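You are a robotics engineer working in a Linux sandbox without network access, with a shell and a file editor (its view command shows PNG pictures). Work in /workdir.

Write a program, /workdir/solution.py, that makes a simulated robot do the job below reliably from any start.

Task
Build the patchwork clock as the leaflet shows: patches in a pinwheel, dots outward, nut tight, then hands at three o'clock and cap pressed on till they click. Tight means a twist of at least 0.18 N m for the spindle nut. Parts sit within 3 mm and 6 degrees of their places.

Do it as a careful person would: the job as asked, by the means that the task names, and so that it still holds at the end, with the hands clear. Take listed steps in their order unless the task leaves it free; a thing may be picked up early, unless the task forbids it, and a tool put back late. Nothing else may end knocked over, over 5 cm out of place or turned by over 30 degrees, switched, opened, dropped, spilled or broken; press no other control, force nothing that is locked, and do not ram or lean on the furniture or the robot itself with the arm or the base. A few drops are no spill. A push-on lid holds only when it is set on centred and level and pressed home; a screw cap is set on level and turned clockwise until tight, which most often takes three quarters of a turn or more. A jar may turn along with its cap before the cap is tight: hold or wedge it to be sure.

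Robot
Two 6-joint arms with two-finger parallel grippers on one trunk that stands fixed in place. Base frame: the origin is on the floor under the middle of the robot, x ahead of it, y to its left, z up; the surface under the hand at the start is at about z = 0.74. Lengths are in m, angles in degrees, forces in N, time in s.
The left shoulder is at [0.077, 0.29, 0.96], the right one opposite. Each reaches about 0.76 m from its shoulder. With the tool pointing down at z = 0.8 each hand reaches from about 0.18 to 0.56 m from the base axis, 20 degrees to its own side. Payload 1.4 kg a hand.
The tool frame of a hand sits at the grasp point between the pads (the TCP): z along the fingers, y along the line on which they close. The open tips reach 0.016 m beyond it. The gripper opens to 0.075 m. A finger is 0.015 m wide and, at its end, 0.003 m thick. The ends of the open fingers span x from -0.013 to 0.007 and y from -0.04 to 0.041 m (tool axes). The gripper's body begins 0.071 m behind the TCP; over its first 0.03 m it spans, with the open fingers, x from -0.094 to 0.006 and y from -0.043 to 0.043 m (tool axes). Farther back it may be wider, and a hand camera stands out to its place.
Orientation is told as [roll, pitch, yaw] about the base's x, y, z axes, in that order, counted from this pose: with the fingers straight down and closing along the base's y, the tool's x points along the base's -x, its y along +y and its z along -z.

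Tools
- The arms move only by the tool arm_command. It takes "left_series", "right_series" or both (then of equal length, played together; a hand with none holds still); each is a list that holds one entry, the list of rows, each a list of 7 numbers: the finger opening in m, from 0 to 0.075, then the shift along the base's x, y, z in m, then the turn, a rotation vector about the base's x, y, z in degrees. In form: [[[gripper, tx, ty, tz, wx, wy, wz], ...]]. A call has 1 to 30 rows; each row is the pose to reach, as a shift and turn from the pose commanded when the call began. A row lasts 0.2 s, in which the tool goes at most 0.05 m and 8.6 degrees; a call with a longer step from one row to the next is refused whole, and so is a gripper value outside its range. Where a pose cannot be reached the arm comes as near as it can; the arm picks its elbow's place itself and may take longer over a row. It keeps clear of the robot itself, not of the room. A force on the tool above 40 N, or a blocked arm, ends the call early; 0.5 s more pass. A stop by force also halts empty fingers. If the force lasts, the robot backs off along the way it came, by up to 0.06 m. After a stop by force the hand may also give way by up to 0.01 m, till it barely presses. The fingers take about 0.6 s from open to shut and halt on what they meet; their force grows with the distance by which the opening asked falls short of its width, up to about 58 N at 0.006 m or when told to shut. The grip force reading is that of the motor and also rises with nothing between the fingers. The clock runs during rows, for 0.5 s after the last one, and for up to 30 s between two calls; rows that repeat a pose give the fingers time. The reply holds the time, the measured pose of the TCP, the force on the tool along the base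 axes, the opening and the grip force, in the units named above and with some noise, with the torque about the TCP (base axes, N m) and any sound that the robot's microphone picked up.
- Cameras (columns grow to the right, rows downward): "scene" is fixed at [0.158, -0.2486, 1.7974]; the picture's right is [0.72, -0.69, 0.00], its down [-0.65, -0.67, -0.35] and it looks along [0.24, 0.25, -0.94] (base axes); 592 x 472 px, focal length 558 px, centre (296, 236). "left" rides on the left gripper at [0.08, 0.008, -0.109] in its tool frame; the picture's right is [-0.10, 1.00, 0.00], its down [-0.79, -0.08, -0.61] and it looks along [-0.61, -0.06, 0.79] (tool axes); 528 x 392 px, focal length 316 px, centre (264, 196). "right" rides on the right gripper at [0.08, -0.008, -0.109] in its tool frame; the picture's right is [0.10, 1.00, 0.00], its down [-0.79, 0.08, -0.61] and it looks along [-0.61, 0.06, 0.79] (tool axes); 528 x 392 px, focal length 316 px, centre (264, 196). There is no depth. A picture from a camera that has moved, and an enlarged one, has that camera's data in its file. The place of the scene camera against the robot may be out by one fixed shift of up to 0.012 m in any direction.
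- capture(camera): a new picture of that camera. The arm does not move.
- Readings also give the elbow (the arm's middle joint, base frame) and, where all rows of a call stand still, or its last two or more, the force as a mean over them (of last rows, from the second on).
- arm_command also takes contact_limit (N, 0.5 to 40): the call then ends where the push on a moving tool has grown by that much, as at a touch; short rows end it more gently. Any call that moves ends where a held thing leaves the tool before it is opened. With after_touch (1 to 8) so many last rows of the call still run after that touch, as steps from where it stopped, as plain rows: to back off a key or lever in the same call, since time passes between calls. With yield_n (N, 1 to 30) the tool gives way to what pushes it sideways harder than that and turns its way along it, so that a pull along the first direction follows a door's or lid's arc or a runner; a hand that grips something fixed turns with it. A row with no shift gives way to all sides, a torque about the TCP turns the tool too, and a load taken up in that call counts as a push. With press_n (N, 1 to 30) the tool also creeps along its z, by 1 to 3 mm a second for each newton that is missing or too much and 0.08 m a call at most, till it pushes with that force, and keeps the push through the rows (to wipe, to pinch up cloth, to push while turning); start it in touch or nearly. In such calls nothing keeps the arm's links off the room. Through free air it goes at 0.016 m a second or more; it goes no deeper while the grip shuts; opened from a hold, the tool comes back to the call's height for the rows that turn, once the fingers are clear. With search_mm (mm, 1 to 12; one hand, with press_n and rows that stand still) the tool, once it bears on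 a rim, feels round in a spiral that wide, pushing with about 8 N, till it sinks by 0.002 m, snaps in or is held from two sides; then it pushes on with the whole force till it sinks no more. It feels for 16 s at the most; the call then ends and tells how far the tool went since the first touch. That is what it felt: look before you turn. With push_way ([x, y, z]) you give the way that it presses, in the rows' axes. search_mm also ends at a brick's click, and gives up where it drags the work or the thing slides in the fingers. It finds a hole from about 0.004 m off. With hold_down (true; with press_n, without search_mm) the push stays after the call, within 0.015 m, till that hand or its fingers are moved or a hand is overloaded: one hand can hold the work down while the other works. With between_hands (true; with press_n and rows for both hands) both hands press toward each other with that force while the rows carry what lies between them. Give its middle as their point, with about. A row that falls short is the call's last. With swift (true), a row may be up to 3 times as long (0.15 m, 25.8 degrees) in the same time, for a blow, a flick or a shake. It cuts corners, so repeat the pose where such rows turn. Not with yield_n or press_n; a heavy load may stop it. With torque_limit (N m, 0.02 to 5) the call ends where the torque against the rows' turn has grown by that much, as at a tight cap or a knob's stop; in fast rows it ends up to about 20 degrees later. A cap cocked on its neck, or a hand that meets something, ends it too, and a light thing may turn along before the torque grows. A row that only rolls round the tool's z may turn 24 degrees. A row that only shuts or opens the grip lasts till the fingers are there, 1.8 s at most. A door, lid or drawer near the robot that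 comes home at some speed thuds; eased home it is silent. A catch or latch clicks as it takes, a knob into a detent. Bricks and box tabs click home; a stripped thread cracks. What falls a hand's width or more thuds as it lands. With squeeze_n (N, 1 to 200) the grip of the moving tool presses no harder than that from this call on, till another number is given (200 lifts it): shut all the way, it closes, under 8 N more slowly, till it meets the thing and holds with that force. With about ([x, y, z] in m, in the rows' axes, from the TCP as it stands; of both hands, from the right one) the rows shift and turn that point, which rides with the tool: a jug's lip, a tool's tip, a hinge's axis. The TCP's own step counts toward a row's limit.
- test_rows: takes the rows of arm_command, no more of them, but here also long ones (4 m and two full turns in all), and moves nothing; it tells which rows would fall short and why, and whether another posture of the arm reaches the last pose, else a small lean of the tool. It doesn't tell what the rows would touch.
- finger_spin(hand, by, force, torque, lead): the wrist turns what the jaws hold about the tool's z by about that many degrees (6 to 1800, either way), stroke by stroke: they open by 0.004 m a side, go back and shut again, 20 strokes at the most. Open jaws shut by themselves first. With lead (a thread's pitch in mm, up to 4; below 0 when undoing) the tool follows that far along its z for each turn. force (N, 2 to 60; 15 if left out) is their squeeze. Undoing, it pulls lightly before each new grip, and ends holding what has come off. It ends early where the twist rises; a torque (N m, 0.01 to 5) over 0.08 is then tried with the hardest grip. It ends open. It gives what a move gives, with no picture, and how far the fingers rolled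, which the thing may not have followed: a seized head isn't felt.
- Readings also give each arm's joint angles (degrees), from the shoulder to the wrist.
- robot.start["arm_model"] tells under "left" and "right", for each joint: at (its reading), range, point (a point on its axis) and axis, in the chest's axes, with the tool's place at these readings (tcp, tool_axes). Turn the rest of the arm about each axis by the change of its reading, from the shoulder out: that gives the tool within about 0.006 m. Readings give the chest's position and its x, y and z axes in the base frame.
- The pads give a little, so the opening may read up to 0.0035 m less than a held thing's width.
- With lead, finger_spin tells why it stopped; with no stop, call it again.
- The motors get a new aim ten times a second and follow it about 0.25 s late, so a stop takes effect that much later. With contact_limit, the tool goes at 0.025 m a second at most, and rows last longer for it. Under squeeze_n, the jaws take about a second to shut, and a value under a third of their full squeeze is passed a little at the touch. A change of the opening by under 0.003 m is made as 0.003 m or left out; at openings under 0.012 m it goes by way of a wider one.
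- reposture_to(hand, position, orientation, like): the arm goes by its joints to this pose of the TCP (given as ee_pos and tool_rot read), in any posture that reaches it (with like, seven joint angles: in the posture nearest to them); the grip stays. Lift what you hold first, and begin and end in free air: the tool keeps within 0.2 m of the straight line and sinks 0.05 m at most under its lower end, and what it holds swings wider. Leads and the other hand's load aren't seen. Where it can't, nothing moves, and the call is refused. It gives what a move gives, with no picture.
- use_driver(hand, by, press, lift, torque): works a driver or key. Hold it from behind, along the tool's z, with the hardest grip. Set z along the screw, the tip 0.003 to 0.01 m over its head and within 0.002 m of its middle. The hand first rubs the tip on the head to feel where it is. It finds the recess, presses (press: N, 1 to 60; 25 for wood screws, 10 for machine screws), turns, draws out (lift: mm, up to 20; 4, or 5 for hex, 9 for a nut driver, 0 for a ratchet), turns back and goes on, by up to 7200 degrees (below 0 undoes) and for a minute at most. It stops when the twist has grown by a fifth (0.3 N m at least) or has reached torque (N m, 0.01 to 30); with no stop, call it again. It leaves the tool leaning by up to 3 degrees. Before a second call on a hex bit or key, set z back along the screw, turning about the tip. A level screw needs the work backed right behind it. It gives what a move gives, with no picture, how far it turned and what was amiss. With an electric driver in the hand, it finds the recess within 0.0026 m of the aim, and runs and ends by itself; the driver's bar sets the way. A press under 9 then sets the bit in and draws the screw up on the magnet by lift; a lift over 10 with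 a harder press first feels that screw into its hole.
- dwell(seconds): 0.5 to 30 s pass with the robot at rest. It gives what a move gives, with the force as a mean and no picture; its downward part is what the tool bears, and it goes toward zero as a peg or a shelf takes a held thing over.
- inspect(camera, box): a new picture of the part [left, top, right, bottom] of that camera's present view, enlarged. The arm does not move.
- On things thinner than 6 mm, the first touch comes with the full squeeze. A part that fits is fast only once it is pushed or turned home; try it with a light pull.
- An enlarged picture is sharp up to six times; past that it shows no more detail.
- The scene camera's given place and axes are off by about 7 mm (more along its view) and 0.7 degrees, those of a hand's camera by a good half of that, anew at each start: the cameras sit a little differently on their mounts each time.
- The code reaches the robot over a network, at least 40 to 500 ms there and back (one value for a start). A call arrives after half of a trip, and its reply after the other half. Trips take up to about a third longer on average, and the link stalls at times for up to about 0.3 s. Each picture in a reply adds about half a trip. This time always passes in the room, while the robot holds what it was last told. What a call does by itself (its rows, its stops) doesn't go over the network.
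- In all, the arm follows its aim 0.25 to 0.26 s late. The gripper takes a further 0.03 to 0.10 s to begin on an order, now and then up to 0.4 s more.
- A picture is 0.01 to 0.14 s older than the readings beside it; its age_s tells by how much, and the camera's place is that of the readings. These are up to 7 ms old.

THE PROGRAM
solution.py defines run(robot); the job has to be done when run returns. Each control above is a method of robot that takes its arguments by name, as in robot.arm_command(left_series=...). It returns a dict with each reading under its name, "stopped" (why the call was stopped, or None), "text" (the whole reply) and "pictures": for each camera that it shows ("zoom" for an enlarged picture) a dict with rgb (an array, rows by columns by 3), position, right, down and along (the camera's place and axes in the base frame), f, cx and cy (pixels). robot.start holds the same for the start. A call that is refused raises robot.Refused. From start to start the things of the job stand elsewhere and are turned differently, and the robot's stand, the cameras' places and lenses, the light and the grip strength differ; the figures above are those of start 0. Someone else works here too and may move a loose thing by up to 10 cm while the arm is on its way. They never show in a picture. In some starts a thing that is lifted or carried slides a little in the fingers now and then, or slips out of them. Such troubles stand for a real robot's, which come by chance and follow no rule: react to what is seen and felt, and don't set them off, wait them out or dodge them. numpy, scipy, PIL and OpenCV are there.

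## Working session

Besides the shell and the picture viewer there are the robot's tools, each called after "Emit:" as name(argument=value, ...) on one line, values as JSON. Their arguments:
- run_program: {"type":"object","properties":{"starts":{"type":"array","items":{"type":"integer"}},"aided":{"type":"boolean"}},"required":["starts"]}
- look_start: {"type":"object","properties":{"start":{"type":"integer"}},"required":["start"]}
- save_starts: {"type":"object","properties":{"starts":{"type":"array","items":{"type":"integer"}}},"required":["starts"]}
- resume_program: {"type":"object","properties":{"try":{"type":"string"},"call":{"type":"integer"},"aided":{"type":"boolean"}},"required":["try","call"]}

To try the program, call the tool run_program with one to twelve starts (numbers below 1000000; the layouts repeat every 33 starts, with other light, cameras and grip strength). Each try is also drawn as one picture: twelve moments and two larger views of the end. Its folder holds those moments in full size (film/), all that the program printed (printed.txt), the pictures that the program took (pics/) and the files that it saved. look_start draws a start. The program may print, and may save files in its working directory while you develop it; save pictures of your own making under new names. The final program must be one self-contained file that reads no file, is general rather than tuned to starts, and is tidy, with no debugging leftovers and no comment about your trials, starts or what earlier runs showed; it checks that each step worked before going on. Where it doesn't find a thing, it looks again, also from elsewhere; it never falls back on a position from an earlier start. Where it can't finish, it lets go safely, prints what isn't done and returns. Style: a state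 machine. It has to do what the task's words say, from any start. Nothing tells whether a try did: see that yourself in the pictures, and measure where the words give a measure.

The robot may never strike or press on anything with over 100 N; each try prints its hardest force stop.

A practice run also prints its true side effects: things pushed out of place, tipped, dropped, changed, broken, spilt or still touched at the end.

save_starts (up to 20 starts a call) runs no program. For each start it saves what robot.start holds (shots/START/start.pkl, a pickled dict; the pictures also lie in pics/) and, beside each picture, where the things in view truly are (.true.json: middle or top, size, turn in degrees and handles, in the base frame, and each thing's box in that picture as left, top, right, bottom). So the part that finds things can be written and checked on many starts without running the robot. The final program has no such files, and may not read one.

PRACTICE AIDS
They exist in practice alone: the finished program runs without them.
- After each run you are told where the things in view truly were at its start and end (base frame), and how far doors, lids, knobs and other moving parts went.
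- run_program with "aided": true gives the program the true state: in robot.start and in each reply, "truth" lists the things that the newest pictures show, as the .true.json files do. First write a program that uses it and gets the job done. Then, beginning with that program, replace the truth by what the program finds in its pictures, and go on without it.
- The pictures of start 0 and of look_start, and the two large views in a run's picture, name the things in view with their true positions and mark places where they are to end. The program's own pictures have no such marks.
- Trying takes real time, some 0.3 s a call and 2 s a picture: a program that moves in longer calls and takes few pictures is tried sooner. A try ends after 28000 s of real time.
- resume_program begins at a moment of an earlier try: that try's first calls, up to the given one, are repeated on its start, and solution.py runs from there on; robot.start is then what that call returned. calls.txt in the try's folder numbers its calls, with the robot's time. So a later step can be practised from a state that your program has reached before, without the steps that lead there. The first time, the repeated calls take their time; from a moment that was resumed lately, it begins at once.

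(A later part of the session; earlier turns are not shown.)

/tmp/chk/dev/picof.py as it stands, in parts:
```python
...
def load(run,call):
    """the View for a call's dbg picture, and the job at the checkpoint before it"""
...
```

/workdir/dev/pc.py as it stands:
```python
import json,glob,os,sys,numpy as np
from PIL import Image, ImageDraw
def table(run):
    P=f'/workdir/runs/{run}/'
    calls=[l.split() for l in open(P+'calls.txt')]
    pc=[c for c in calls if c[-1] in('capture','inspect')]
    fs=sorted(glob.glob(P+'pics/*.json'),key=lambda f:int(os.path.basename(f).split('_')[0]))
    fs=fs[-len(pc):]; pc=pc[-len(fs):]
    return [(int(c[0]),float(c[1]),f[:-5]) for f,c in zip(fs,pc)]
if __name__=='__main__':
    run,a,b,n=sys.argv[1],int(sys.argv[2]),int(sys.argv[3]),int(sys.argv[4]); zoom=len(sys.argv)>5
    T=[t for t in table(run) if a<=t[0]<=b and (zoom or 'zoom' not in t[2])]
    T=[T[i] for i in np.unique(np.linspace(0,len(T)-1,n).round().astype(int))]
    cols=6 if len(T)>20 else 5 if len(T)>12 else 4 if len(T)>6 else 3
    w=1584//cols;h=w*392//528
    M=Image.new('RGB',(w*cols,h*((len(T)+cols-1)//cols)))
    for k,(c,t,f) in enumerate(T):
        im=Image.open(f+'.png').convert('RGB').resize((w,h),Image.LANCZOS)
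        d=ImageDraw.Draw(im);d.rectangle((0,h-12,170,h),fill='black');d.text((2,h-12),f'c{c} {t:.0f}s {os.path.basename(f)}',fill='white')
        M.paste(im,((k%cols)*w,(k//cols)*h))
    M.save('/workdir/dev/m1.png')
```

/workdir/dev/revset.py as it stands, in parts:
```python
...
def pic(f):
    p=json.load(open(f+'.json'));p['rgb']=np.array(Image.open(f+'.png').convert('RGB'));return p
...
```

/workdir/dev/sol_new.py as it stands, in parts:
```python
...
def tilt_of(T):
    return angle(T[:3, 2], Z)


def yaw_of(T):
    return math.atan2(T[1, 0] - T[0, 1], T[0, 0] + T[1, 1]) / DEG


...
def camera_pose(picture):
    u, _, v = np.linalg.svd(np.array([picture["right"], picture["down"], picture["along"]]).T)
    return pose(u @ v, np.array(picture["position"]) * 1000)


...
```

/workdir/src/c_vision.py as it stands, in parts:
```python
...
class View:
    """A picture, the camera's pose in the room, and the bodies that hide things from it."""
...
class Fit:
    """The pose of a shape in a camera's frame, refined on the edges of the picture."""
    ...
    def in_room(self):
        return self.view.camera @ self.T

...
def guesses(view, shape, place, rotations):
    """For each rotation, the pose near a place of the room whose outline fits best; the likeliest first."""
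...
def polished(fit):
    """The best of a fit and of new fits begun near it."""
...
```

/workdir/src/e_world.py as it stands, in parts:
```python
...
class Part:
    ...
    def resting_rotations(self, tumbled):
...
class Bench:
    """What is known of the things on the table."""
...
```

Emit:
run_program(starts=[368,369,370,371,372,373,374,375,376,377,379,380])

```text
start 368: the program ran to its end; ended at 1822 s after 1462 calls; force stops 0; side effects: none; picture: runs/084_start368/film.png
truly, at the start (base frame, m): clock board middle [0.497, 0.107, 0.782], turned -92.0 degrees; clock patch middle [0.473, 0.285, 0.758], turned -32.0 degrees; clock patch middle [0.485, 0.433, 0.752], turned -106.0 degrees; clock patch middle [0.643, 0.269, 0.752], turned 165.0 degrees; clock patch middle [0.562, 0.3, 0.758], turned -173.0 degrees; hour strip middle [0.6, -0.046, 0.753], turned -90.0 degrees; hour strip middle [0.497, -0.068, 0.753], turned 131.0 degrees; hour strip middle [0.635, -0.175, 0.753], turned 156.0 degrees; hour strip middle [0.58, -0.237, 0.753], turned -83.0 degrees; centre square middle [0.478, -0.174, 0.755], turned -88.0 degrees; spindle nut middle [0.544, -0.125, 0.75], turned 27.0 degrees; hour hand middle [0.408, -0.089, 0.748], turned -87.0 degrees; minute hand middle [0.398, -0.174, 0.748], turned -154.0 degrees; spindle cap middle [0.51, -0.2, 0.752], turned 180.0 degrees; patch board middle [0.515, 0.315, 0.743], turned -90.0 degrees
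truly, at the end (base frame, m): clock board middle [0.496, 0.108, 0.782], turned -92.0 degrees; clock patch middle [0.526, 0.147, 0.776], turned -92.0 degrees; clock patch middle [0.523, 0.067, 0.776], turned 178.0 degrees; clock patch middle [0.442, 0.069, 0.776], turned 88.0 degrees; clock patch middle [0.445, 0.15, 0.776], turned -2.0 degrees; hour strip middle [0.444, 0.11, 0.771], turned 88.0 degrees; hour strip middle [0.483, 0.068, 0.771], turned 178.0 degrees; hour strip middle [0.524, 0.107, 0.771], turned -92.0 degrees; hour strip middle [0.485, 0.149, 0.771], turned -2.0 degrees; centre square middle [0.484, 0.108, 0.779], turned -92.0 degrees; spindle nut middle [0.484, 0.108, 0.792], turned 45.0 degrees; hour hand middle [0.483, 0.09, 0.803], turned -92.0 degrees; minute hand middle [0.514, 0.107, 0.813], turned -92.0 degrees; spindle cap middle [0.484, 0.108, 0.825], turned -66.0 degrees; patch board middle [0.515, 0.315, 0.743], turned -90.0 degrees; clock parts board middle [0.53, -0.13, 0.746], turned -90.0 degrees
The clock is built.

start 369: the program ran to its end; ended at 1619 s after 1375 calls; force stops 0; side effects: none; picture: runs/084_start369/film.png
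truly, at the start (base frame, m): clock board middle [0.51, 0.055, 0.782], turned -93.0 degrees; clock patch middle [0.425, 0.229, 0.758], turned 139.0 degrees; clock patch middle [0.411, 0.336, 0.756], turned -81.0 degrees; clock patch middle [0.601, 0.195, 0.758], turned 152.0 degrees; clock patch middle [0.558, 0.279, 0.758], turned -13.0 degrees; hour strip middle [0.624, -0.098, 0.753], turned -105.0 degrees; hour strip middle [0.568, -0.099, 0.753], turned 177.0 degrees; hour strip middle [0.618, -0.171, 0.753], turned 18.0 degrees; hour strip middle [0.546, -0.268, 0.753], turned 134.0 degrees; centre square middle [0.562, -0.205, 0.755], turned -78.0 degrees; spindle nut middle [0.498, -0.155, 0.75], turned 82.0 degrees; hour hand middle [0.435, -0.114, 0.757], turned -90.0 degrees; minute hand middle [0.364, -0.244, 0.744], turned -168.0 degrees; spindle cap middle [0.491, -0.282, 0.752], turned -78.0 degrees; patch board middle [0.519, 0.268, 0.743], turned -89.0 degrees; clock parts board middle [0.53, -0.18, 0.746], turned -90.0 degrees
truly, at the end (base frame, m): clock board middle [0.509, 0.054, 0.782], turned -93.0 degrees; clock patch middle [0.54, 0.093, 0.776], turned -93.0 degrees; clock patch middle [0.536, 0.012, 0.776], turned 177.0 degrees; clock patch middle [0.455, 0.016, 0.776], turned 87.0 degrees; clock patch middle [0.459, 0.097, 0.776], turned -3.0 degrees; hour strip middle [0.499, 0.095, 0.771], turned -3.0 degrees; hour strip middle [0.537, 0.053, 0.771], turned -93.0 degrees; hour strip middle [0.495, 0.014, 0.771], turned 177.0 degrees; hour strip middle [0.457, 0.056, 0.771], turned 87.0 degrees; centre square middle [0.498, 0.054, 0.779], turned -94.0 degrees; spindle nut middle [0.497, 0.054, 0.792], turned 107.0 degrees; hour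 hand middle [0.496, 0.036, 0.803], turned -93.0 degrees; minute hand middle [0.527, 0.053, 0.813], turned -93.0 degrees; spindle cap middle [0.497, 0.054, 0.825], turned -3.0 degrees; patch board middle [0.519, 0.268, 0.743], turned -89.0 degrees; clock parts board middle [0.53, -0.18, 0.746], turned -90.0 degrees
While in state 'pick': the strip 4 has tipped over
The clock is built.

start 370: the program ran to its end; ended at 1650 s after 1228 calls; force stops 0; side effects: none; picture: runs/084_start370/film.png
truly, at the start (base frame, m): clock board middle [0.49, 0.052, 0.782], turned -82.0 degrees; clock patch middle [0.456, 0.204, 0.758], turned -132.0 degrees; clock patch middle [0.43, 0.304, 0.758], turned -27.0 degrees; clock patch middle [0.645, 0.223, 0.752], turned -48.0 degrees; clock patch middle [0.633, 0.309, 0.752], turned 86.0 degrees; hour strip middle [0.629, -0.086, 0.753], turned -59.0 degrees; hour strip middle [0.6, -0.152, 0.753], turned -90.0 degrees; hour strip middle [0.6, -0.208, 0.753], turned -90.0 degrees; hour strip middle [0.584, -0.29, 0.753], turned 20.0 degrees; centre square middle [0.49, -0.283, 0.755], turned -165.0 degrees; spindle nut middle [0.49, -0.199, 0.75], turned -17.0 degrees; hour hand middle [0.449, -0.158, 0.757], turned -176.0 degrees; minute hand middle [0.44, -0.207, 0.759], turned 68.0 degrees; spindle cap middle [0.53, -0.244, 0.752], turned 18.0 degrees; clock parts board middle [0.53, -0.18, 0.746], turned -90.0 degrees; patch board middle [0.515, 0.265, 0.743], turned -90.0 degrees
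truly, at the end (base frame, m): clock board middle [0.489, 0.051, 0.782], turned -82.0 degrees; clock patch middle [0.511, 0.095, 0.776], turned -82.0 degrees; clock patch middle [0.522, 0.015, 0.776], turned -173.0 degrees; clock patch middle [0.442, 0.004, 0.776], turned 97.0 degrees; clock patch middle [0.431, 0.084, 0.776], turned 7.0 degrees; hour strip middle [0.436, 0.044, 0.771], turned 98.0 degrees; hour strip middle [0.471, 0.09, 0.771], turned 8.0 degrees; hour strip middle [0.517, 0.055, 0.771], turned -82.0 degrees; hour strip middle [0.482, 0.009, 0.771], turned -172.0 degrees; centre square middle [0.477, 0.049, 0.779], turned -173.0 degrees; spindle nut middle [0.477, 0.049, 0.792], turned -17.0 degrees; hour hand middle [0.479, 0.031, 0.803], turned -82.0 degrees; minute hand middle [0.506, 0.053, 0.813], turned -82.0 degrees; spindle cap middle [0.477, 0.049, 0.825], turned 51.0 degrees; patch board middle [0.515, 0.265, 0.743], turned -90.0 degrees; clock parts board middle [0.53, -0.18, 0.746], turned -90.0 degrees
The clock is built.

start 371: the program ran to its end; ended at 2125 s after 1374 calls; force stops 0; side effects: none; picture: runs/084_start371/film.png
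truly, at the start (base frame, m): clock board middle [0.45, 0.157, 0.782], turned -93.0 degrees; clock patch middle [0.369, 0.337, 0.758], turned 115.0 degrees; clock patch middle [0.352, 0.47, 0.755], turned -80.0 degrees; clock patch middle [0.584, 0.356, 0.752], turned -6.0 degrees; clock patch middle [0.548, 0.453, 0.758], turned 80.0 degrees; hour strip middle [0.355, 0.04, 0.748], turned 124.0 degrees; hour strip middle [0.55, -0.052, 0.753], turned -90.0 degrees; hour strip middle [0.578, 0.023, 0.753], turned -19.0 degrees; hour strip middle [0.536, -0.185, 0.753], turned 145.0 degrees; centre square middle [0.495, 0.025, 0.755], turned 88.0 degrees; spindle nut middle [0.439, -0.071, 0.75], turned 147.0 degrees; hour hand middle [0.361, -0.022, 0.753], turned 163.0 degrees; minute hand middle [0.399, -0.121, 0.757], turned -98.0 degrees; spindle cap middle [0.46, -0.15, 0.752], turned 180.0 degrees; patch board middle [0.465, 0.365, 0.743], turned -90.0 degrees; clock parts board middle [0.48, -0.08, 0.746], turned -90.0 degrees
truly, at the end (base frame, m): clock board middle [0.453, 0.156, 0.782], turned -97.0 degrees; clock patch middle [0.486, 0.194, 0.776], turned -96.0 degrees; clock patch middle [0.477, 0.113, 0.776], turned 173.0 degrees; clock patch middle [0.396, 0.122, 0.776], turned 84.0 degrees; clock patch middle [0.405, 0.203, 0.776], turned -7.0 degrees; hour strip middle [0.445, 0.198, 0.771], turned -6.0 degrees; hour strip middle [0.4, 0.163, 0.771], turned 84.0 degrees; hour strip middle [0.436, 0.117, 0.771], turned 173.0 degrees; hour strip middle [0.481, 0.153, 0.771], turned -96.0 degrees; centre square middle [0.441, 0.158, 0.779], turned 83.0 degrees; spindle nut middle [0.441, 0.158, 0.792], turned 154.0 degrees; hour hand middle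 [0.439, 0.139, 0.803], turned -96.0 degrees; minute hand middle [0.471, 0.154, 0.813], turned -97.0 degrees; spindle cap middle [0.441, 0.158, 0.825], turned 147.0 degrees; patch board middle [0.465, 0.365, 0.743], turned -90.0 degrees
The clock is built.

start 372: the program ran to its end; ended at 1738 s after 1313 calls; force stops 0; side effects: none; picture: runs/084_start372/film.png
truly, at the start (base frame, m): clock board middle [0.479, 0.061, 0.782], turned -87.0 degrees; clock patch middle [0.415, 0.215, 0.758], turned 0.0 degrees; clock patch middle [0.404, 0.394, 0.752], turned -71.0 degrees; clock patch middle [0.571, 0.204, 0.757], turned -58.0 degrees; clock patch middle [0.546, 0.36, 0.758], turned -29.0 degrees; hour strip middle [0.55, -0.096, 0.753], turned -90.0 degrees; hour strip middle [0.55, -0.152, 0.753], turned -90.0 degrees; hour strip middle [0.421, -0.244, 0.753], turned -10.0 degrees; hour strip middle [0.585, -0.275, 0.753], turned 179.0 degrees; centre square middle [0.46, -0.11, 0.755], turned -90.0 degrees; spindle nut middle [0.462, -0.154, 0.75], turned 83.0 degrees; hour hand middle [0.415, -0.07, 0.752], turned -93.0 degrees; minute hand middle [0.276, -0.186, 0.744], turned 58.0 degrees; spindle cap middle [0.487, -0.23, 0.752], turned -133.0 degrees; patch board middle [0.465, 0.265, 0.743], turned -90.0 degrees; clock parts board middle [0.48, -0.18, 0.746], turned -90.0 degrees
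truly, at the end (base frame, m): clock board middle [0.478, 0.06, 0.782], turned -87.0 degrees; clock patch middle [0.504, 0.102, 0.776], turned -87.0 degrees; clock patch middle [0.508, 0.021, 0.776], turned -177.0 degrees; clock patch middle [0.427, 0.017, 0.776], turned 93.0 degrees; clock patch middle [0.424, 0.099, 0.776], turned 3.0 degrees; hour strip middle [0.464, 0.1, 0.771], turned 2.0 degrees; hour strip middle [0.506, 0.061, 0.771], turned -88.0 degrees; hour strip middle [0.426, 0.058, 0.771], turned 92.0 degrees; hour strip middle [0.468, 0.019, 0.771], turned -177.0 degrees; centre square middle [0.466, 0.06, 0.779], turned -88.0 degrees; spindle nut middle [0.466, 0.06, 0.792], turned 81.0 degrees; hour hand middle [0.467, 0.041, 0.803], turned -87.0 degrees; minute hand middle [0.496, 0.061, 0.813], turned -88.0 degrees; spindle cap middle [0.466, 0.06, 0.825], turned -98.0 degrees; patch board middle [0.465, 0.265, 0.743], turned -90.0 degrees; clock parts board middle [0.48, -0.18, 0.746], turned -90.0 degrees
The clock is built.

start 373: the program ran to its end; ended at 1622 s after 1358 calls; force stops 0; side effects: none; picture: runs/084_start373/film.png
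truly, at the start (base frame, m): clock board middle [0.455, -0.002, 0.782], turned -85.0 degrees; clock patch middle [0.387, 0.178, 0.758], turned -153.0 degrees; clock patch middle [0.402, 0.328, 0.756], turned 136.0 degrees; clock patch middle [0.54, 0.166, 0.758], turned 83.0 degrees; clock patch middle [0.509, 0.308, 0.758], turned 104.0 degrees; hour strip middle [0.55, -0.146, 0.753], turned -90.0 degrees; hour strip middle [0.55, -0.202, 0.753], turned -90.0 degrees; hour strip middle [0.475, -0.126, 0.753], turned 109.0 degrees; hour strip middle [0.507, -0.252, 0.753], turned -57.0 degrees; centre square middle [0.481, -0.185, 0.755], turned -87.0 degrees; spindle nut middle [0.449, -0.239, 0.75], turned -83.0 degrees; hour hand middle [0.384, -0.151, 0.757], turned 42.0 degrees; minute hand middle [0.299, -0.269, 0.744], turned 79.0 degrees; spindle cap middle [0.451, -0.279, 0.752], turned -9.0 degrees; clock parts board middle [0.48, -0.23, 0.746], turned -90.0 degrees; patch board middle [0.454, 0.221, 0.743], turned -83.0 degrees
truly, at the end (base frame, m): clock board middle [0.453, -0.004, 0.782], turned -85.0 degrees; clock patch middle [0.478, 0.039, 0.776], turned -85.0 degrees; clock patch middle [0.485, -0.042, 0.776], turned -175.0 degrees; clock patch middle [0.404, -0.048, 0.776], turned 95.0 degrees; clock patch middle [0.398, 0.032, 0.776], turned 5.0 degrees; hour strip middle [0.438, 0.036, 0.771], turned 5.0 degrees; hour strip middle [0.401, -0.008, 0.771], turned 94.0 degrees; hour strip middle [0.445, -0.045, 0.771], turned -175.0 degrees; hour strip middle [0.482, -0.001, 0.771], turned -85.0 degrees; centre square middle [0.442, -0.005, 0.779], turned 5.0 degrees; spindle nut middle [0.441, -0.005, 0.792], turned -7.0 degrees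; hour hand middle [0.443, -0.023, 0.803], turned -85.0 degrees; minute hand middle [0.471, -0.002, 0.813], turned -85.0 degrees; spindle cap middle [0.441, -0.005, 0.825], turned 40.0 degrees; patch board middle [0.454, 0.221, 0.743], turned -83.0 degrees; clock parts board middle [0.48, -0.23, 0.746], turned -90.0 degrees
The clock is built.

start 374: the program ran to its end; ended at 2710 s after 1976 calls; force stops 0; side effects: none; picture: runs/084_start374/film.png
truly, at the start (base frame, m): clock board middle [0.46, 0.047, 0.782], turned -87.0 degrees; clock patch middle [0.378, 0.197, 0.758], turned 148.0 degrees; clock patch middle [0.369, 0.346, 0.758], turned -76.0 degrees; clock patch middle [0.522, 0.19, 0.758], turned 20.0 degrees; clock patch middle [0.539, 0.28, 0.758], turned 76.0 degrees; hour strip middle [0.432, -0.248, 0.753], turned -161.0 degrees; hour strip middle [0.587, -0.107, 0.753], turned -153.0 degrees; hour strip middle [0.492, -0.114, 0.753], turned 14.0 degrees; hour strip middle [0.55, -0.264, 0.753], turned -90.0 degrees; centre square middle [0.429, -0.114, 0.755], turned 175.0 degrees; spindle nut middle [0.46, -0.18, 0.75], turned 180.0 degrees; hour hand middle [0.385, -0.114, 0.757], turned -90.0 degrees; minute hand middle [0.243, -0.215, 0.744], turned -132.0 degrees; spindle cap middle [0.478, -0.239, 0.752], turned 16.0 degrees; clock parts board middle [0.48, -0.18, 0.746], turned -90.0 degrees; patch board middle [0.444, 0.264, 0.743], turned -99.0 degrees
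truly, at the end (base frame, m): clock board middle [0.459, 0.047, 0.782], turned -87.0 degrees; clock patch middle [0.378, 0.197, 0.758], turned 148.0 degrees; clock patch middle [0.369, 0.346, 0.758], turned -76.0 degrees; clock patch middle [0.522, 0.19, 0.758], turned 20.0 degrees; clock patch middle [0.539, 0.28, 0.758], turned 76.0 degrees; hour strip middle [0.432, -0.248, 0.753], turned -161.0 degrees; hour strip middle [0.492, -0.114, 0.753], turned 14.0 degrees; hour strip middle [0.55, -0.264, 0.753], turned -90.0 degrees; centre square middle [0.446, 0.046, 0.779], turned -175.0 degrees; spindle nut middle [0.46, -0.18, 0.75], turned 180.0 degrees; hour hand middle [0.385, -0.114, 0.757], turned -90.0 degrees; minute hand middle [0.243, -0.215, 0.744], turned -132.0 degrees; spindle cap middle [0.478, -0.239, 0.752], turned 16.0 degrees; patch board middle [0.444, 0.264, 0.743], turned -99.0 degrees; clock parts board middle [0.48, -0.18, 0.746], turned -90.0 degrees
While in state 'set_down': the right arm was stopped: stopped in row 30 (right hand): the held thing left the tool; the commanded pose is now the measured one
While in state 'plan': there is no way to take the strip 1
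While in state 'plan': there is no way to take the strip 1
While in state 'plan': there is no way to take the strip 1
While in state 'plan': there is no way to take the strip 1
While in state 'plan': there is no way to take the strip 1
While in state 'plan': there is no way to take the strip 1
While in state 'plan': there is no way to take the strip 1
While in state 'plan': there is no way to take the strip 1
While in state 'plan': there is no way to take the strip 1
While in state 'plan': there is no way to take the strip 1
While in state 'plan': there is no way to take the strip 1
Not done: strip 1, strip 2, strip 3, strip 4, red patch, teal patch, yellow patch, blue patch, nut, hour hand, minute hand, cap.

start 375: the program ran to its end; ended at 2489 s after 1685 calls; force stops 0; side effects: none; picture: runs/084_start375/film.png
truly, at the start (base frame, m): clock board middle [0.45, 0.05, 0.782], turned -91.0 degrees; clock patch middle [0.413, 0.246, 0.758], turned -19.0 degrees; clock patch middle [0.282, 0.303, 0.752], turned -89.0 degrees; clock patch middle [0.548, 0.205, 0.758], turned 117.0 degrees; clock patch middle [0.518, 0.325, 0.758], turned 93.0 degrees; hour strip middle [0.532, -0.146, 0.753], turned 38.0 degrees; hour strip middle [0.584, -0.266, 0.753], turned -178.0 degrees; hour strip middle [0.55, -0.208, 0.753], turned -90.0 degrees; hour strip middle [0.526, -0.267, 0.753], turned 131.0 degrees; centre square middle [0.437, -0.078, 0.755], turned -98.0 degrees; spindle nut middle [0.473, -0.161, 0.75], turned 15.0 degrees; hour hand middle [0.385, -0.114, 0.757], turned -90.0 degrees; minute hand middle [0.34, -0.239, 0.745], turned 148.0 degrees; spindle cap middle [0.454, -0.231, 0.752], turned -70.0 degrees; clock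 parts board middle [0.48, -0.18, 0.746], turned -90.0 degrees; patch board middle [0.456, 0.262, 0.743], turned -95.0 degrees
truly, at the end (base frame, m): clock board middle [0.449, 0.048, 0.782], turned -91.0 degrees; clock patch middle [0.478, 0.088, 0.776], turned -91.0 degrees; clock patch middle [0.476, 0.007, 0.776], turned 179.0 degrees; clock patch middle [0.395, 0.008, 0.776], turned 89.0 degrees; clock patch middle [0.397, 0.089, 0.776], turned -1.0 degrees; hour strip middle [0.396, 0.049, 0.771], turned 89.0 degrees; hour strip middle [0.437, 0.089, 0.771], turned -1.0 degrees; hour strip middle [0.477, 0.047, 0.771], turned -91.0 degrees; hour strip middle [0.436, 0.008, 0.771], turned 179.0 degrees; centre square middle [0.437, 0.048, 0.779], turned -93.0 degrees; spindle nut middle [0.437, 0.048, 0.792], turned 106.0 degrees; hour hand middle [0.436, 0.03, 0.803], turned -91.0 degrees; minute hand middle [0.467, 0.048, 0.813], turned -91.0 degrees; spindle cap middle [0.437, 0.048, 0.825], turned -81.0 degrees; patch board middle [0.456, 0.262, 0.743], turned -95.0 degrees; clock parts board middle [0.48, -0.18, 0.746], turned -90.0 degrees
While in state 'pick': the left arm was stopped: stopped in row 7 (left hand): the held thing left the tool; the commanded pose is now the measured one
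While in state 'pick': the strip 4 is not in the fingers
The clock is built.

start 376: the program ran to its end; ended at 1544 s after 1265 calls; force stops 0; side effects: none; picture: runs/084_start376/film.png
truly, at the start (base frame, m): clock board middle [0.441, 0.057, 0.782], turned -88.0 degrees; clock patch middle [0.416, 0.195, 0.758], turned 171.0 degrees; clock patch middle [0.384, 0.371, 0.757], turned 23.0 degrees; clock patch middle [0.538, 0.247, 0.758], turned 175.0 degrees; clock patch middle [0.577, 0.358, 0.755], turned 94.0 degrees; hour strip middle [0.548, -0.102, 0.753], turned -86.0 degrees; hour strip middle [0.545, -0.165, 0.753], turned -61.0 degrees; hour strip middle [0.556, -0.214, 0.753], turned -86.0 degrees; hour strip middle [0.56, -0.27, 0.753], turned -86.0 degrees; centre square middle [0.47, -0.093, 0.755], turned 126.0 degrees; spindle nut middle [0.48, -0.182, 0.75], turned 46.0 degrees; hour hand middle [0.358, -0.111, 0.75], turned -121.0 degrees; minute hand middle [0.401, -0.231, 0.758], turned 103.0 degrees; spindle cap middle [0.492, -0.28, 0.752], turned -119.0 degrees; clock parts board middle [0.484, -0.191, 0.746], turned -86.0 degrees; patch board middle [0.465, 0.265, 0.743], turned -90.0 degrees
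truly, at the end (base frame, m): clock board middle [0.37, 0.038, 0.782], turned -92.0 degrees; clock patch middle [0.399, 0.078, 0.776], turned -91.0 degrees; clock patch middle [0.397, -0.003, 0.776], turned 179.0 degrees; clock patch middle [0.316, 0.0, 0.776], turned 88.0 degrees; clock patch middle [0.318, 0.081, 0.776], turned -2.0 degrees; hour strip middle [0.398, 0.038, 0.771], turned -92.0 degrees; hour strip middle [0.317, 0.04, 0.771], turned 88.0 degrees; hour strip middle [0.359, 0.079, 0.771], turned -2.0 degrees; hour strip middle [0.356, -0.002, 0.771], turned 178.0 degrees; centre square middle [0.358, 0.038, 0.779], turned 178.0 degrees; spindle nut middle [0.358, 0.039, 0.792], turned 116.0 degrees; hour hand middle [0.357, 0.02, 0.803], turned -92.0 degrees; minute hand middle [0.388, 0.038, 0.813], turned -92.0 degrees; spindle cap middle [0.358, 0.039, 0.825], turned 103.0 degrees; patch board middle [0.465, 0.265, 0.743], turned -90.0 degrees; clock parts board middle [0.484, -0.191, 0.746], turned -86.0 degrees
While in state 'calibrate': the views of the clock do not agree
The clock is built.

start 377: the program ran to its end; ended at 1756 s after 1281 calls; force stops 0; side effects: none; picture: runs/084_start377/film.png
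truly, at the start (base frame, m): clock board middle [0.476, 0.039, 0.782], turned -91.0 degrees; clock patch middle [0.404, 0.189, 0.758], turned 71.0 degrees; clock patch middle [0.369, 0.327, 0.758], turned 102.0 degrees; clock patch middle [0.503, 0.184, 0.758], turned -145.0 degrees; clock patch middle [0.545, 0.352, 0.758], turned 51.0 degrees; hour strip middle [0.559, -0.117, 0.753], turned -92.0 degrees; hour strip middle [0.558, -0.173, 0.753], turned -92.0 degrees; hour strip middle [0.556, -0.229, 0.753], turned -92.0 degrees; hour strip middle [0.554, -0.285, 0.753], turned -92.0 degrees; centre square middle [0.505, -0.113, 0.755], turned -75.0 degrees; spindle nut middle [0.467, -0.198, 0.75], turned 178.0 degrees; hour hand middle [0.431, -0.132, 0.75], turned -91.0 degrees; minute hand middle [0.289, -0.222, 0.744], turned 80.0 degrees; spindle cap middle [0.451, -0.279, 0.752], turned -38.0 degrees; patch board middle [0.465, 0.265, 0.743], turned -90.0 degrees; clock parts board middle [0.487, -0.199, 0.746], turned -92.0 degrees
truly, at the end (base frame, m): clock board middle [0.476, 0.039, 0.782], turned -90.0 degrees; clock patch middle [0.504, 0.08, 0.776], turned -90.0 degrees; clock patch middle [0.504, -0.001, 0.776], turned -180.0 degrees; clock patch middle [0.423, -0.002, 0.776], turned 90.0 degrees; clock patch middle [0.423, 0.08, 0.776], turned 0.0 degrees; hour strip middle [0.504, 0.039, 0.771], turned -90.0 degrees; hour strip middle [0.464, 0.079, 0.771], turned 0.0 degrees; hour strip middle [0.423, 0.039, 0.771], turned 90.0 degrees; hour strip middle [0.463, -0.001, 0.771], turned 180.0 degrees; centre square middle [0.464, 0.04, 0.779], turned -90.0 degrees; spindle nut middle [0.464, 0.039, 0.792], turned 177.0 degrees; hour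 hand middle [0.464, 0.021, 0.803], turned -90.0 degrees; minute hand middle [0.494, 0.039, 0.813], turned -90.0 degrees; spindle cap middle [0.464, 0.039, 0.825], turned -67.0 degrees; patch board middle [0.465, 0.265, 0.743], turned -90.0 degrees; clock parts board middle [0.487, -0.199, 0.746], turned -92.0 degrees
The clock is built.

start 379: the program ran to its end; ended at 1797 s after 1287 calls; force stops 0; side effects: none; picture: runs/084_start379/film.png
truly, at the start (base frame, m): clock board middle [0.504, -0.006, 0.782], turned -90.0 degrees; clock patch middle [0.412, 0.141, 0.758], turned 118.0 degrees; clock patch middle [0.428, 0.235, 0.758], turned 103.0 degrees; clock patch middle [0.57, 0.14, 0.758], turned 161.0 degrees; clock patch middle [0.57, 0.288, 0.758], turned 138.0 degrees; hour strip middle [0.6, -0.146, 0.753], turned -90.0 degrees; hour strip middle [0.472, -0.299, 0.753], turned 1.0 degrees; hour strip middle [0.633, -0.264, 0.753], turned 64.0 degrees; hour strip middle [0.623, -0.205, 0.753], turned -86.0 degrees; centre square middle [0.516, -0.21, 0.755], turned 2.0 degrees; spindle nut middle [0.512, -0.266, 0.75], turned -177.0 degrees; hour hand middle [0.443, -0.16, 0.759], turned -159.0 degrees; minute hand middle [0.4, -0.274, 0.752], turned 113.0 degrees; spindle cap middle [0.551, -0.323, 0.752], turned 116.0 degrees; clock parts board middle [0.53, -0.23, 0.746], turned -90.0 degrees; patch board middle [0.498, 0.222, 0.743], turned -88.0 degrees
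truly, at the end (base frame, m): clock board middle [0.502, -0.006, 0.782], turned -90.0 degrees; clock patch middle [0.531, 0.034, 0.776], turned -90.0 degrees; clock patch middle [0.531, -0.047, 0.776], turned 180.0 degrees; clock patch middle [0.45, -0.047, 0.776], turned 90.0 degrees; clock patch middle [0.45, 0.034, 0.776], turned 0.0 degrees; hour strip middle [0.53, -0.007, 0.771], turned -90.0 degrees; hour strip middle [0.49, -0.047, 0.771], turned 180.0 degrees; hour strip middle [0.45, -0.007, 0.771], turned 90.0 degrees; hour strip middle [0.49, 0.034, 0.771], turned -1.0 degrees; centre square middle [0.49, -0.007, 0.779], turned -1.0 degrees; spindle nut middle [0.49, -0.006, 0.792], turned -103.0 degrees; hour hand middle [0.49, -0.025, 0.803], turned -90.0 degrees; minute hand middle [0.52, -0.006, 0.813], turned -90.0 degrees; spindle cap middle [0.49, -0.006, 0.825], turned 148.0 degrees; patch board middle [0.498, 0.222, 0.743], turned -88.0 degrees; clock parts board middle [0.53, -0.23, 0.746], turned -90.0 degrees
The clock is built.

start 380: the program ran to its end; ended at 1812 s after 1450 calls; force stops 0; side effects: none; picture: runs/084_start380/film.png
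truly, at the start (base frame, m): clock board middle [0.469, 0.095, 0.782], turned -90.0 degrees; clock patch middle [0.361, 0.292, 0.757], turned -134.0 degrees; clock patch middle [0.378, 0.42, 0.757], turned 13.0 degrees; clock patch middle [0.51, 0.287, 0.758], turned -153.0 degrees; clock patch middle [0.548, 0.373, 0.758], turned 173.0 degrees; hour strip middle [0.549, -0.037, 0.753], turned -86.0 degrees; hour strip middle [0.581, -0.074, 0.753], turned -93.0 degrees; hour strip middle [0.444, -0.034, 0.753], turned 159.0 degrees; hour strip middle [0.529, -0.208, 0.753], turned 162.0 degrees; centre square middle [0.434, -0.223, 0.755], turned 89.0 degrees; spindle nut middle [0.475, -0.132, 0.75], turned -78.0 degrees; hour hand middle [0.374, -0.055, 0.757], turned 115.0 degrees; minute hand middle [0.234, -0.134, 0.744], turned -28.0 degrees; spindle cap middle [0.48, -0.224, 0.752], turned 38.0 degrees; clock parts board middle [0.484, -0.125, 0.746], turned -86.0 degrees; patch board middle [0.465, 0.315, 0.743], turned -90.0 degrees
truly, at the end (base frame, m): clock board middle [0.468, 0.094, 0.782], turned -90.0 degrees; clock patch middle [0.496, 0.135, 0.776], turned -90.0 degrees; clock patch middle [0.496, 0.054, 0.776], turned -180.0 degrees; clock patch middle [0.415, 0.054, 0.776], turned 91.0 degrees; clock patch middle [0.415, 0.134, 0.776], turned 1.0 degrees; hour strip middle [0.496, 0.094, 0.771], turned -90.0 degrees; hour strip middle [0.455, 0.135, 0.771], turned 0.0 degrees; hour strip middle [0.456, 0.054, 0.771], turned -180.0 degrees; hour strip middle [0.415, 0.094, 0.771], turned 90.0 degrees; centre square middle [0.455, 0.094, 0.779], turned 180.0 degrees; spindle nut middle [0.456, 0.094, 0.792], turned -72.0 degrees; hour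 hand middle [0.456, 0.076, 0.803], turned -89.0 degrees; minute hand middle [0.486, 0.094, 0.813], turned -90.0 degrees; spindle cap middle [0.456, 0.094, 0.825], turned 108.0 degrees; patch board middle [0.465, 0.315, 0.743], turned -90.0 degrees; clock parts board middle [0.484, -0.125, 0.746], turned -86.0 degrees
The clock is built.
```

```bash
cd /workdir; python3 dev/pc.py 084_start374 215 340 30 z; cp dev/m1.png dev/m374a.png; python3 dev/pc.py 084_start374 340 1976 36; cp dev/m1.png dev/m374b.png; sed -n 215,330p runs/084_start374/calls.txt | awk '{printf "%s:%s ", $1,substr($4,1,3)}'
```

```text
215:cap 216:arm 217:arm 218:arm 219:arm 220:arm 221:cap 222:ins 223:arm 224:rep 225:ins 226:arm 227:rep 228:ins 229:arm 230:ins 231:arm 232:ins 233:arm 234:ins 235:arm 236:ins 237:arm 238:ins 239:arm 240:arm 241:ins 242:arm 243:rep 244:arm 245:arm 246:arm 247:rep 248:cap 249:ins 250:ins 251:ins 252:ins 253:ins 254:ins 255:ins 256:arm 257:rep 258:cap 259:ins 260:ins 261:ins 262:ins 263:ins 264:ins 265:ins 266:ins 267:arm 268:rep 269:cap 270:ins 271:ins 272:ins 273:ins 274:ins 275:ins 276:ins 277:ins 278:ins 279:ins 280:ins 281:ins 282:arm 283:rep 284:cap 285:ins 286:ins 287:ins 288:ins 289:arm 290:rep 291:cap 292:ins 293:ins 294:ins 295:ins 296:ins 297:ins 298:ins 299:arm 300:rep 301:cap 302:ins 303:ins 304:ins 305:ins 306:ins 307:ins 308:arm 309:rep 310:cap 311:ins 312:ins 313:ins 314:ins 315:ins 316:ins 317:ins 318:ins 319:ins 320:ins 321:ins 322:ins 323:arm 324:rep 325:cap 326:arm 327:rep 328:cap 329:ins 330:ins 
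```

View /workdir/dev/m374a.png

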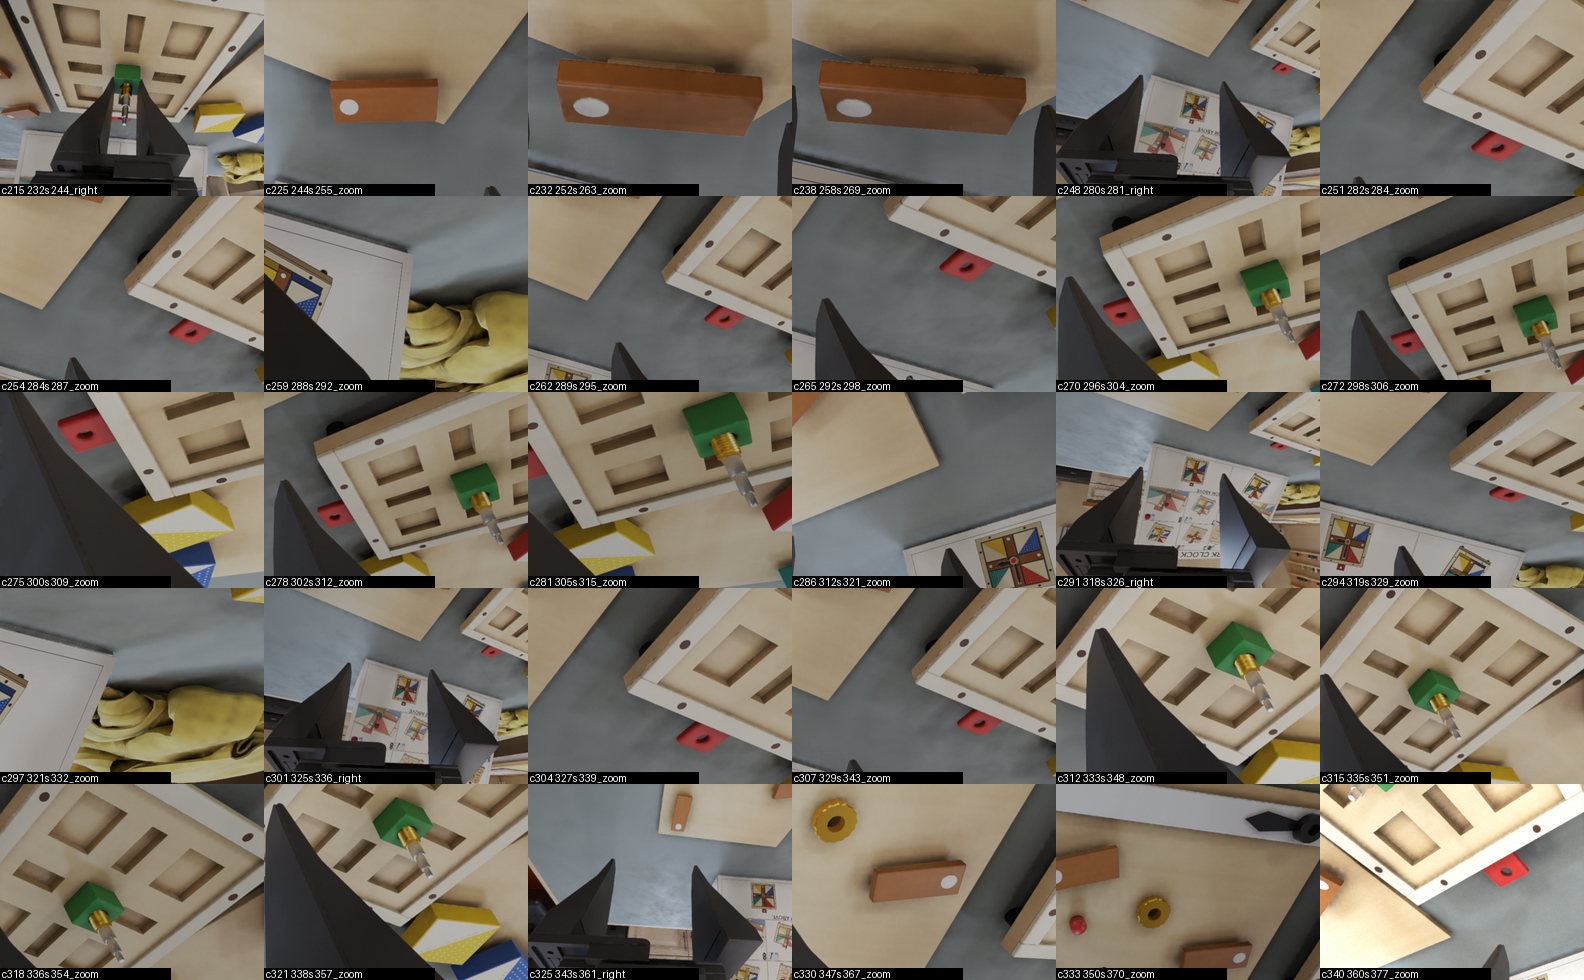

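View /workdir/runs/084_start374/film.png

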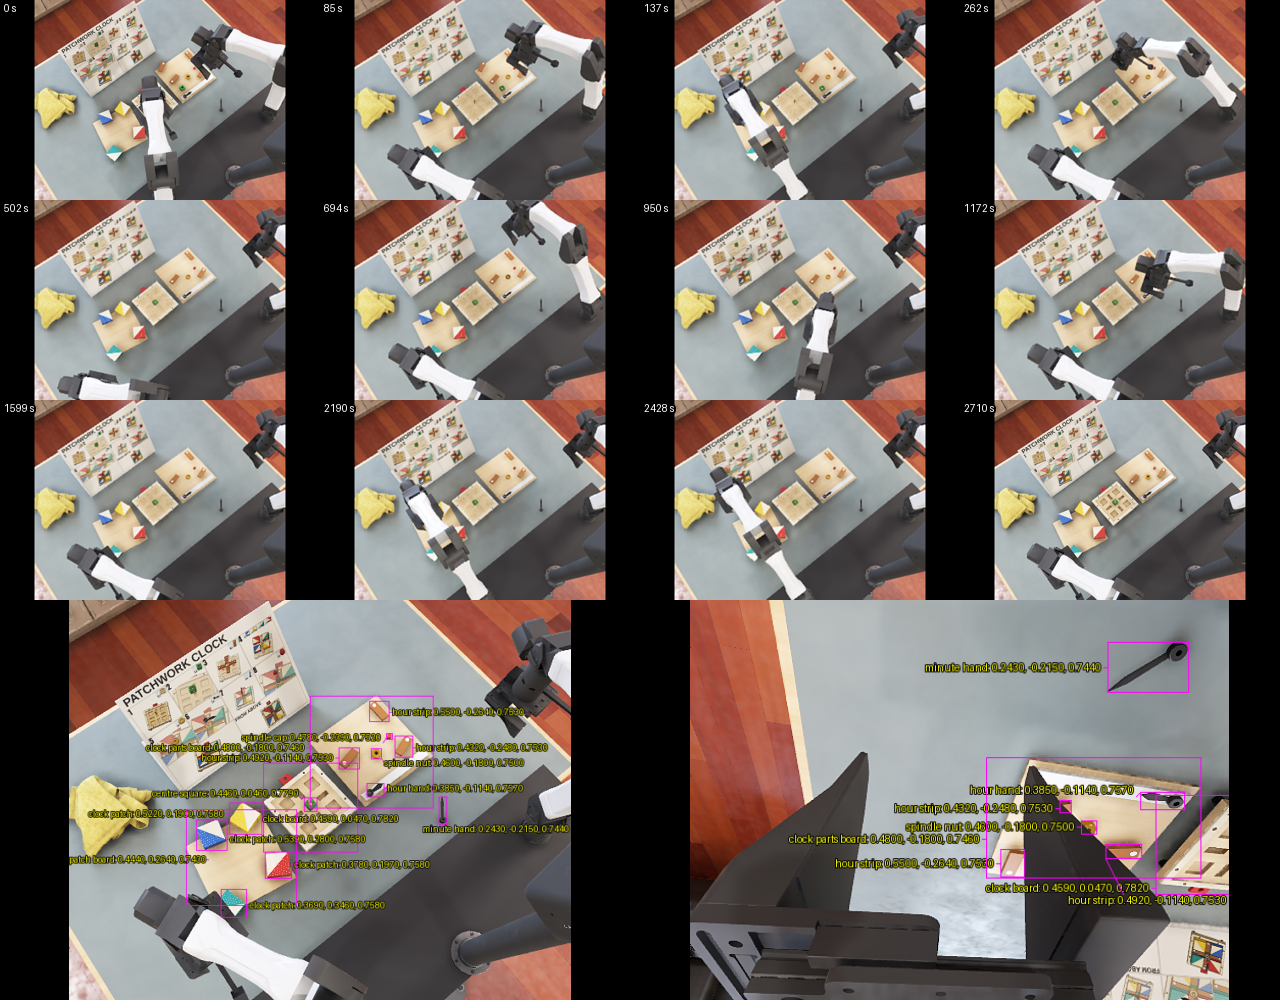

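```bash
cd /workdir; sed -n 238,249p runs/084_start374/calls.txt; awk 'NR>1{d=$2-p; if(d>9) printf "%s:%.0f:%s ",$1,d,substr($4,1,3)}{p=$2}' runs/084_start374/calls.txt; python3 dev/pc.py 084_start374 1925 1976 30 z; cp dev/m1.png dev/m374c.png
```

```text
238 257.6 s inspect
239 259.7 s arm_command
240 261.9 s arm_command
241 262.1 s inspect
242 269.4 s arm_command
243 270.2 s reposture_to
244 271.4 s arm_command
245 273.1 s arm_command
246 279.0 s arm_command
247 279.9 s reposture_to
248 280.0 s capture
249 280.2 s inspect
```

View /workdir/dev/m374c.png

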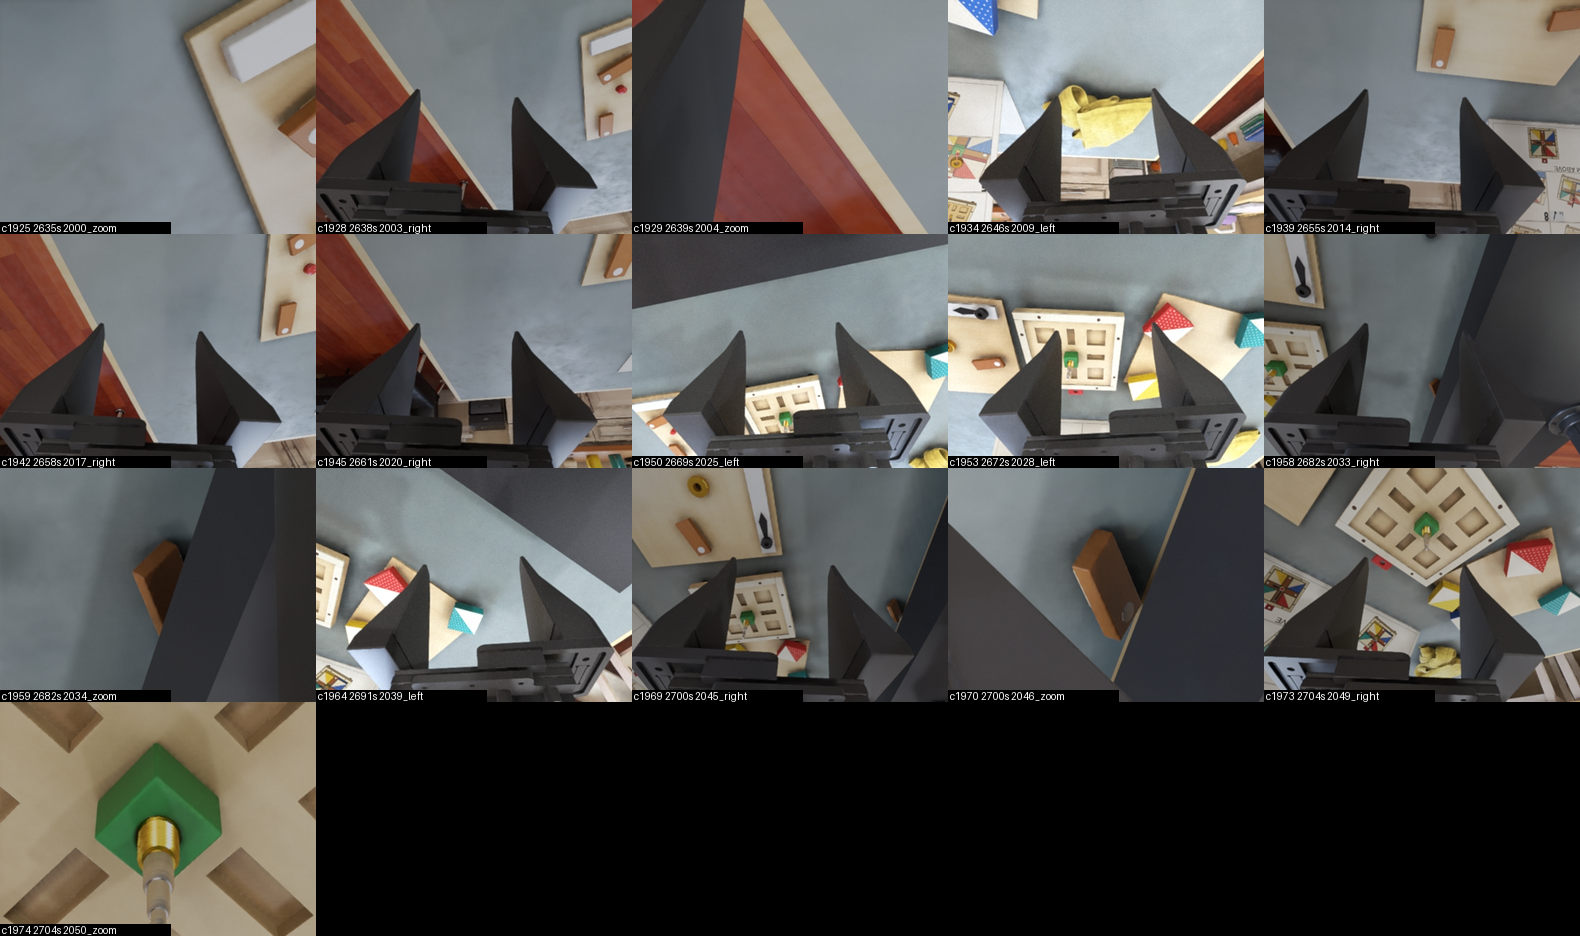

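```bash
cd /workdir/dev; cat > e374.py <<'E'
from revset import *
b=Bench();part=b.parts[1]
P='/workdir/runs/084_start374/pics/'
n=0
for c,t,f in table('084_start374'):
    if 'zoom' not in f or c<340: continue
    p=json.load(open(f+'.json'));cam=camera_pose(p)
    ray=cam[:3,:3]@np.array([(264-p['cx'])/p['f'],(196-p['cy'])/p['f'],1]);pl=cam[:3,3]+ray*(754-cam[2,3])/ray[2]
    if pl[0]<260 and -60<pl[1]<160 and n<8:
        v=View(pic(f),cam,[])
        fit=max((Fit(v,part.shape,T,3) for T in guesses(v,part.shape,pl,part.resting_rotations(False))[:4]),key=by_score);fit=polished(fit)
        print(c,pl,round(fit.score,2),fit.in_room[:3,3],yaw_of(fit.in_room),tilt_of(fit.in_room),fit.in_room[:3,2]);n+=1
        if fit.score>.7: T=fit.in_room
pickle.dump(T,open('T374.pkl','wb'))
E
time python3 e374.py; python3 - <<'E'
import pickle
s=pickle.load(open('/workdir/shots/0/start.pkl','rb'))
print([ (j['range']) for j in s['arm_model']['left']['joints']] if 'joints' in s['arm_model']['left'] else s['arm_model']['left'])
E
```

```text
487 [168.71  84.99 754.  ] 0.8 [167.45  90.9  747.18] 112.38031486129698 39.27748027638453 [-0.59 -0.24  0.77]
612 [176.8   57.43 754.  ] 0.39 [171.77  73.79 746.05] 112.95836251414462 41.370723942916925 [-0.6  -0.27  0.75]
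623 [168.05  84.83 754.  ] 0.81 [167.83  90.78 747.13] 112.47615538099603 39.28754843926118 [-0.59 -0.23  0.77]
747 [176.8  58.3 754. ] 0.39 [172.26  73.59 745.28] 113.41710200488947 41.015543451241115 [-0.62 -0.22  0.75]
758 [168.14  84.49 754.  ] 0.8 [167.41  90.41 747.48] 112.59218307800509 39.389463598942754 [-0.59 -0.24  0.77]
880 [177.3  57.5 754. ] 0.39 [171.96  73.75 744.99] 113.37469491229322 40.94840224674417 [-0.61 -0.23  0.76]
891 [168.51  84.49 754.  ] 0.77 [167.09  90.97 747.06] 112.52858247327566 39.242674384184454 [-0.59 -0.24  0.77]
1016 [176.96  58.37 754.  ] 0.38 [172.    73.44 745.39] 113.35666201039405 40.98947734249096 [-0.61 -0.23  0.75]
{'at': [29.53, 12.33, 0.0, 92.76, 73.93, 88.92, 28.72], 'range': [[-148.0, 173.0], [-88.0, 118.0], [0.0, 0.0], [2.0, 175.0], [-88.0, 88.0], [2.0, 178.0], [-118.0, 118.0]], 'point': [[0.06, 0.3, -0.0409], [0.0774, 0.2901, 0.0], [0.0774, 0.2901, 0.0], [0.1264, 0.2623, 0.2579], [0.3458, 0.138, 0.2521], [0.3813, 0.118, 0.1788], [0.3471, 0.1365, 0.1428]], 'axis': [[0.0, 0.0, -1.0], [0.493, 0.8701, 0.0], [0.0, 0.0, 0.0], [0.493, 0.8701, 0.0], [0.493, 0.8701, 0.0], [0.8699, -0.4929, 0.017], [-0.0056, 0.0248, 0.9997]], 'slides': [False, False, False, False, False, False, False], 'tcp': [0.3039, 0.1339, 0.0116], 'tool_axes': [[-0.9999, 0.0143, -0.0059], [0.0144, 0.9996, -0.0247], [0.0056, -0.0248, -0.9997]]}
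real	0m2.179s
user	0m1.760s
sys	0m0.178s
```

```bash
cd /workdir; cmp solution.py dev/sol_084.py && cmp solution.py runs/084_start380/solution.py && echo "same as tested"; grep -nE "^(import|from) " solution.py | tr '\n' ';'; grep -nciE "#DEV|truth|pickle|open\(|trial" solution.py; python3 dev/pc.py 084_start376 0 60 20; cp dev/m1.png dev/m376.png
```

```text
same as tested
6:import copy;7:import itertools;8:import math;9:from dataclasses import dataclass, replace;10:from functools import cached_property;12:import cv2;13:import numpy as np;14:from scipy.optimize import least_squares;15:from scipy.spatial import ConvexHull, cKDTree;0
```

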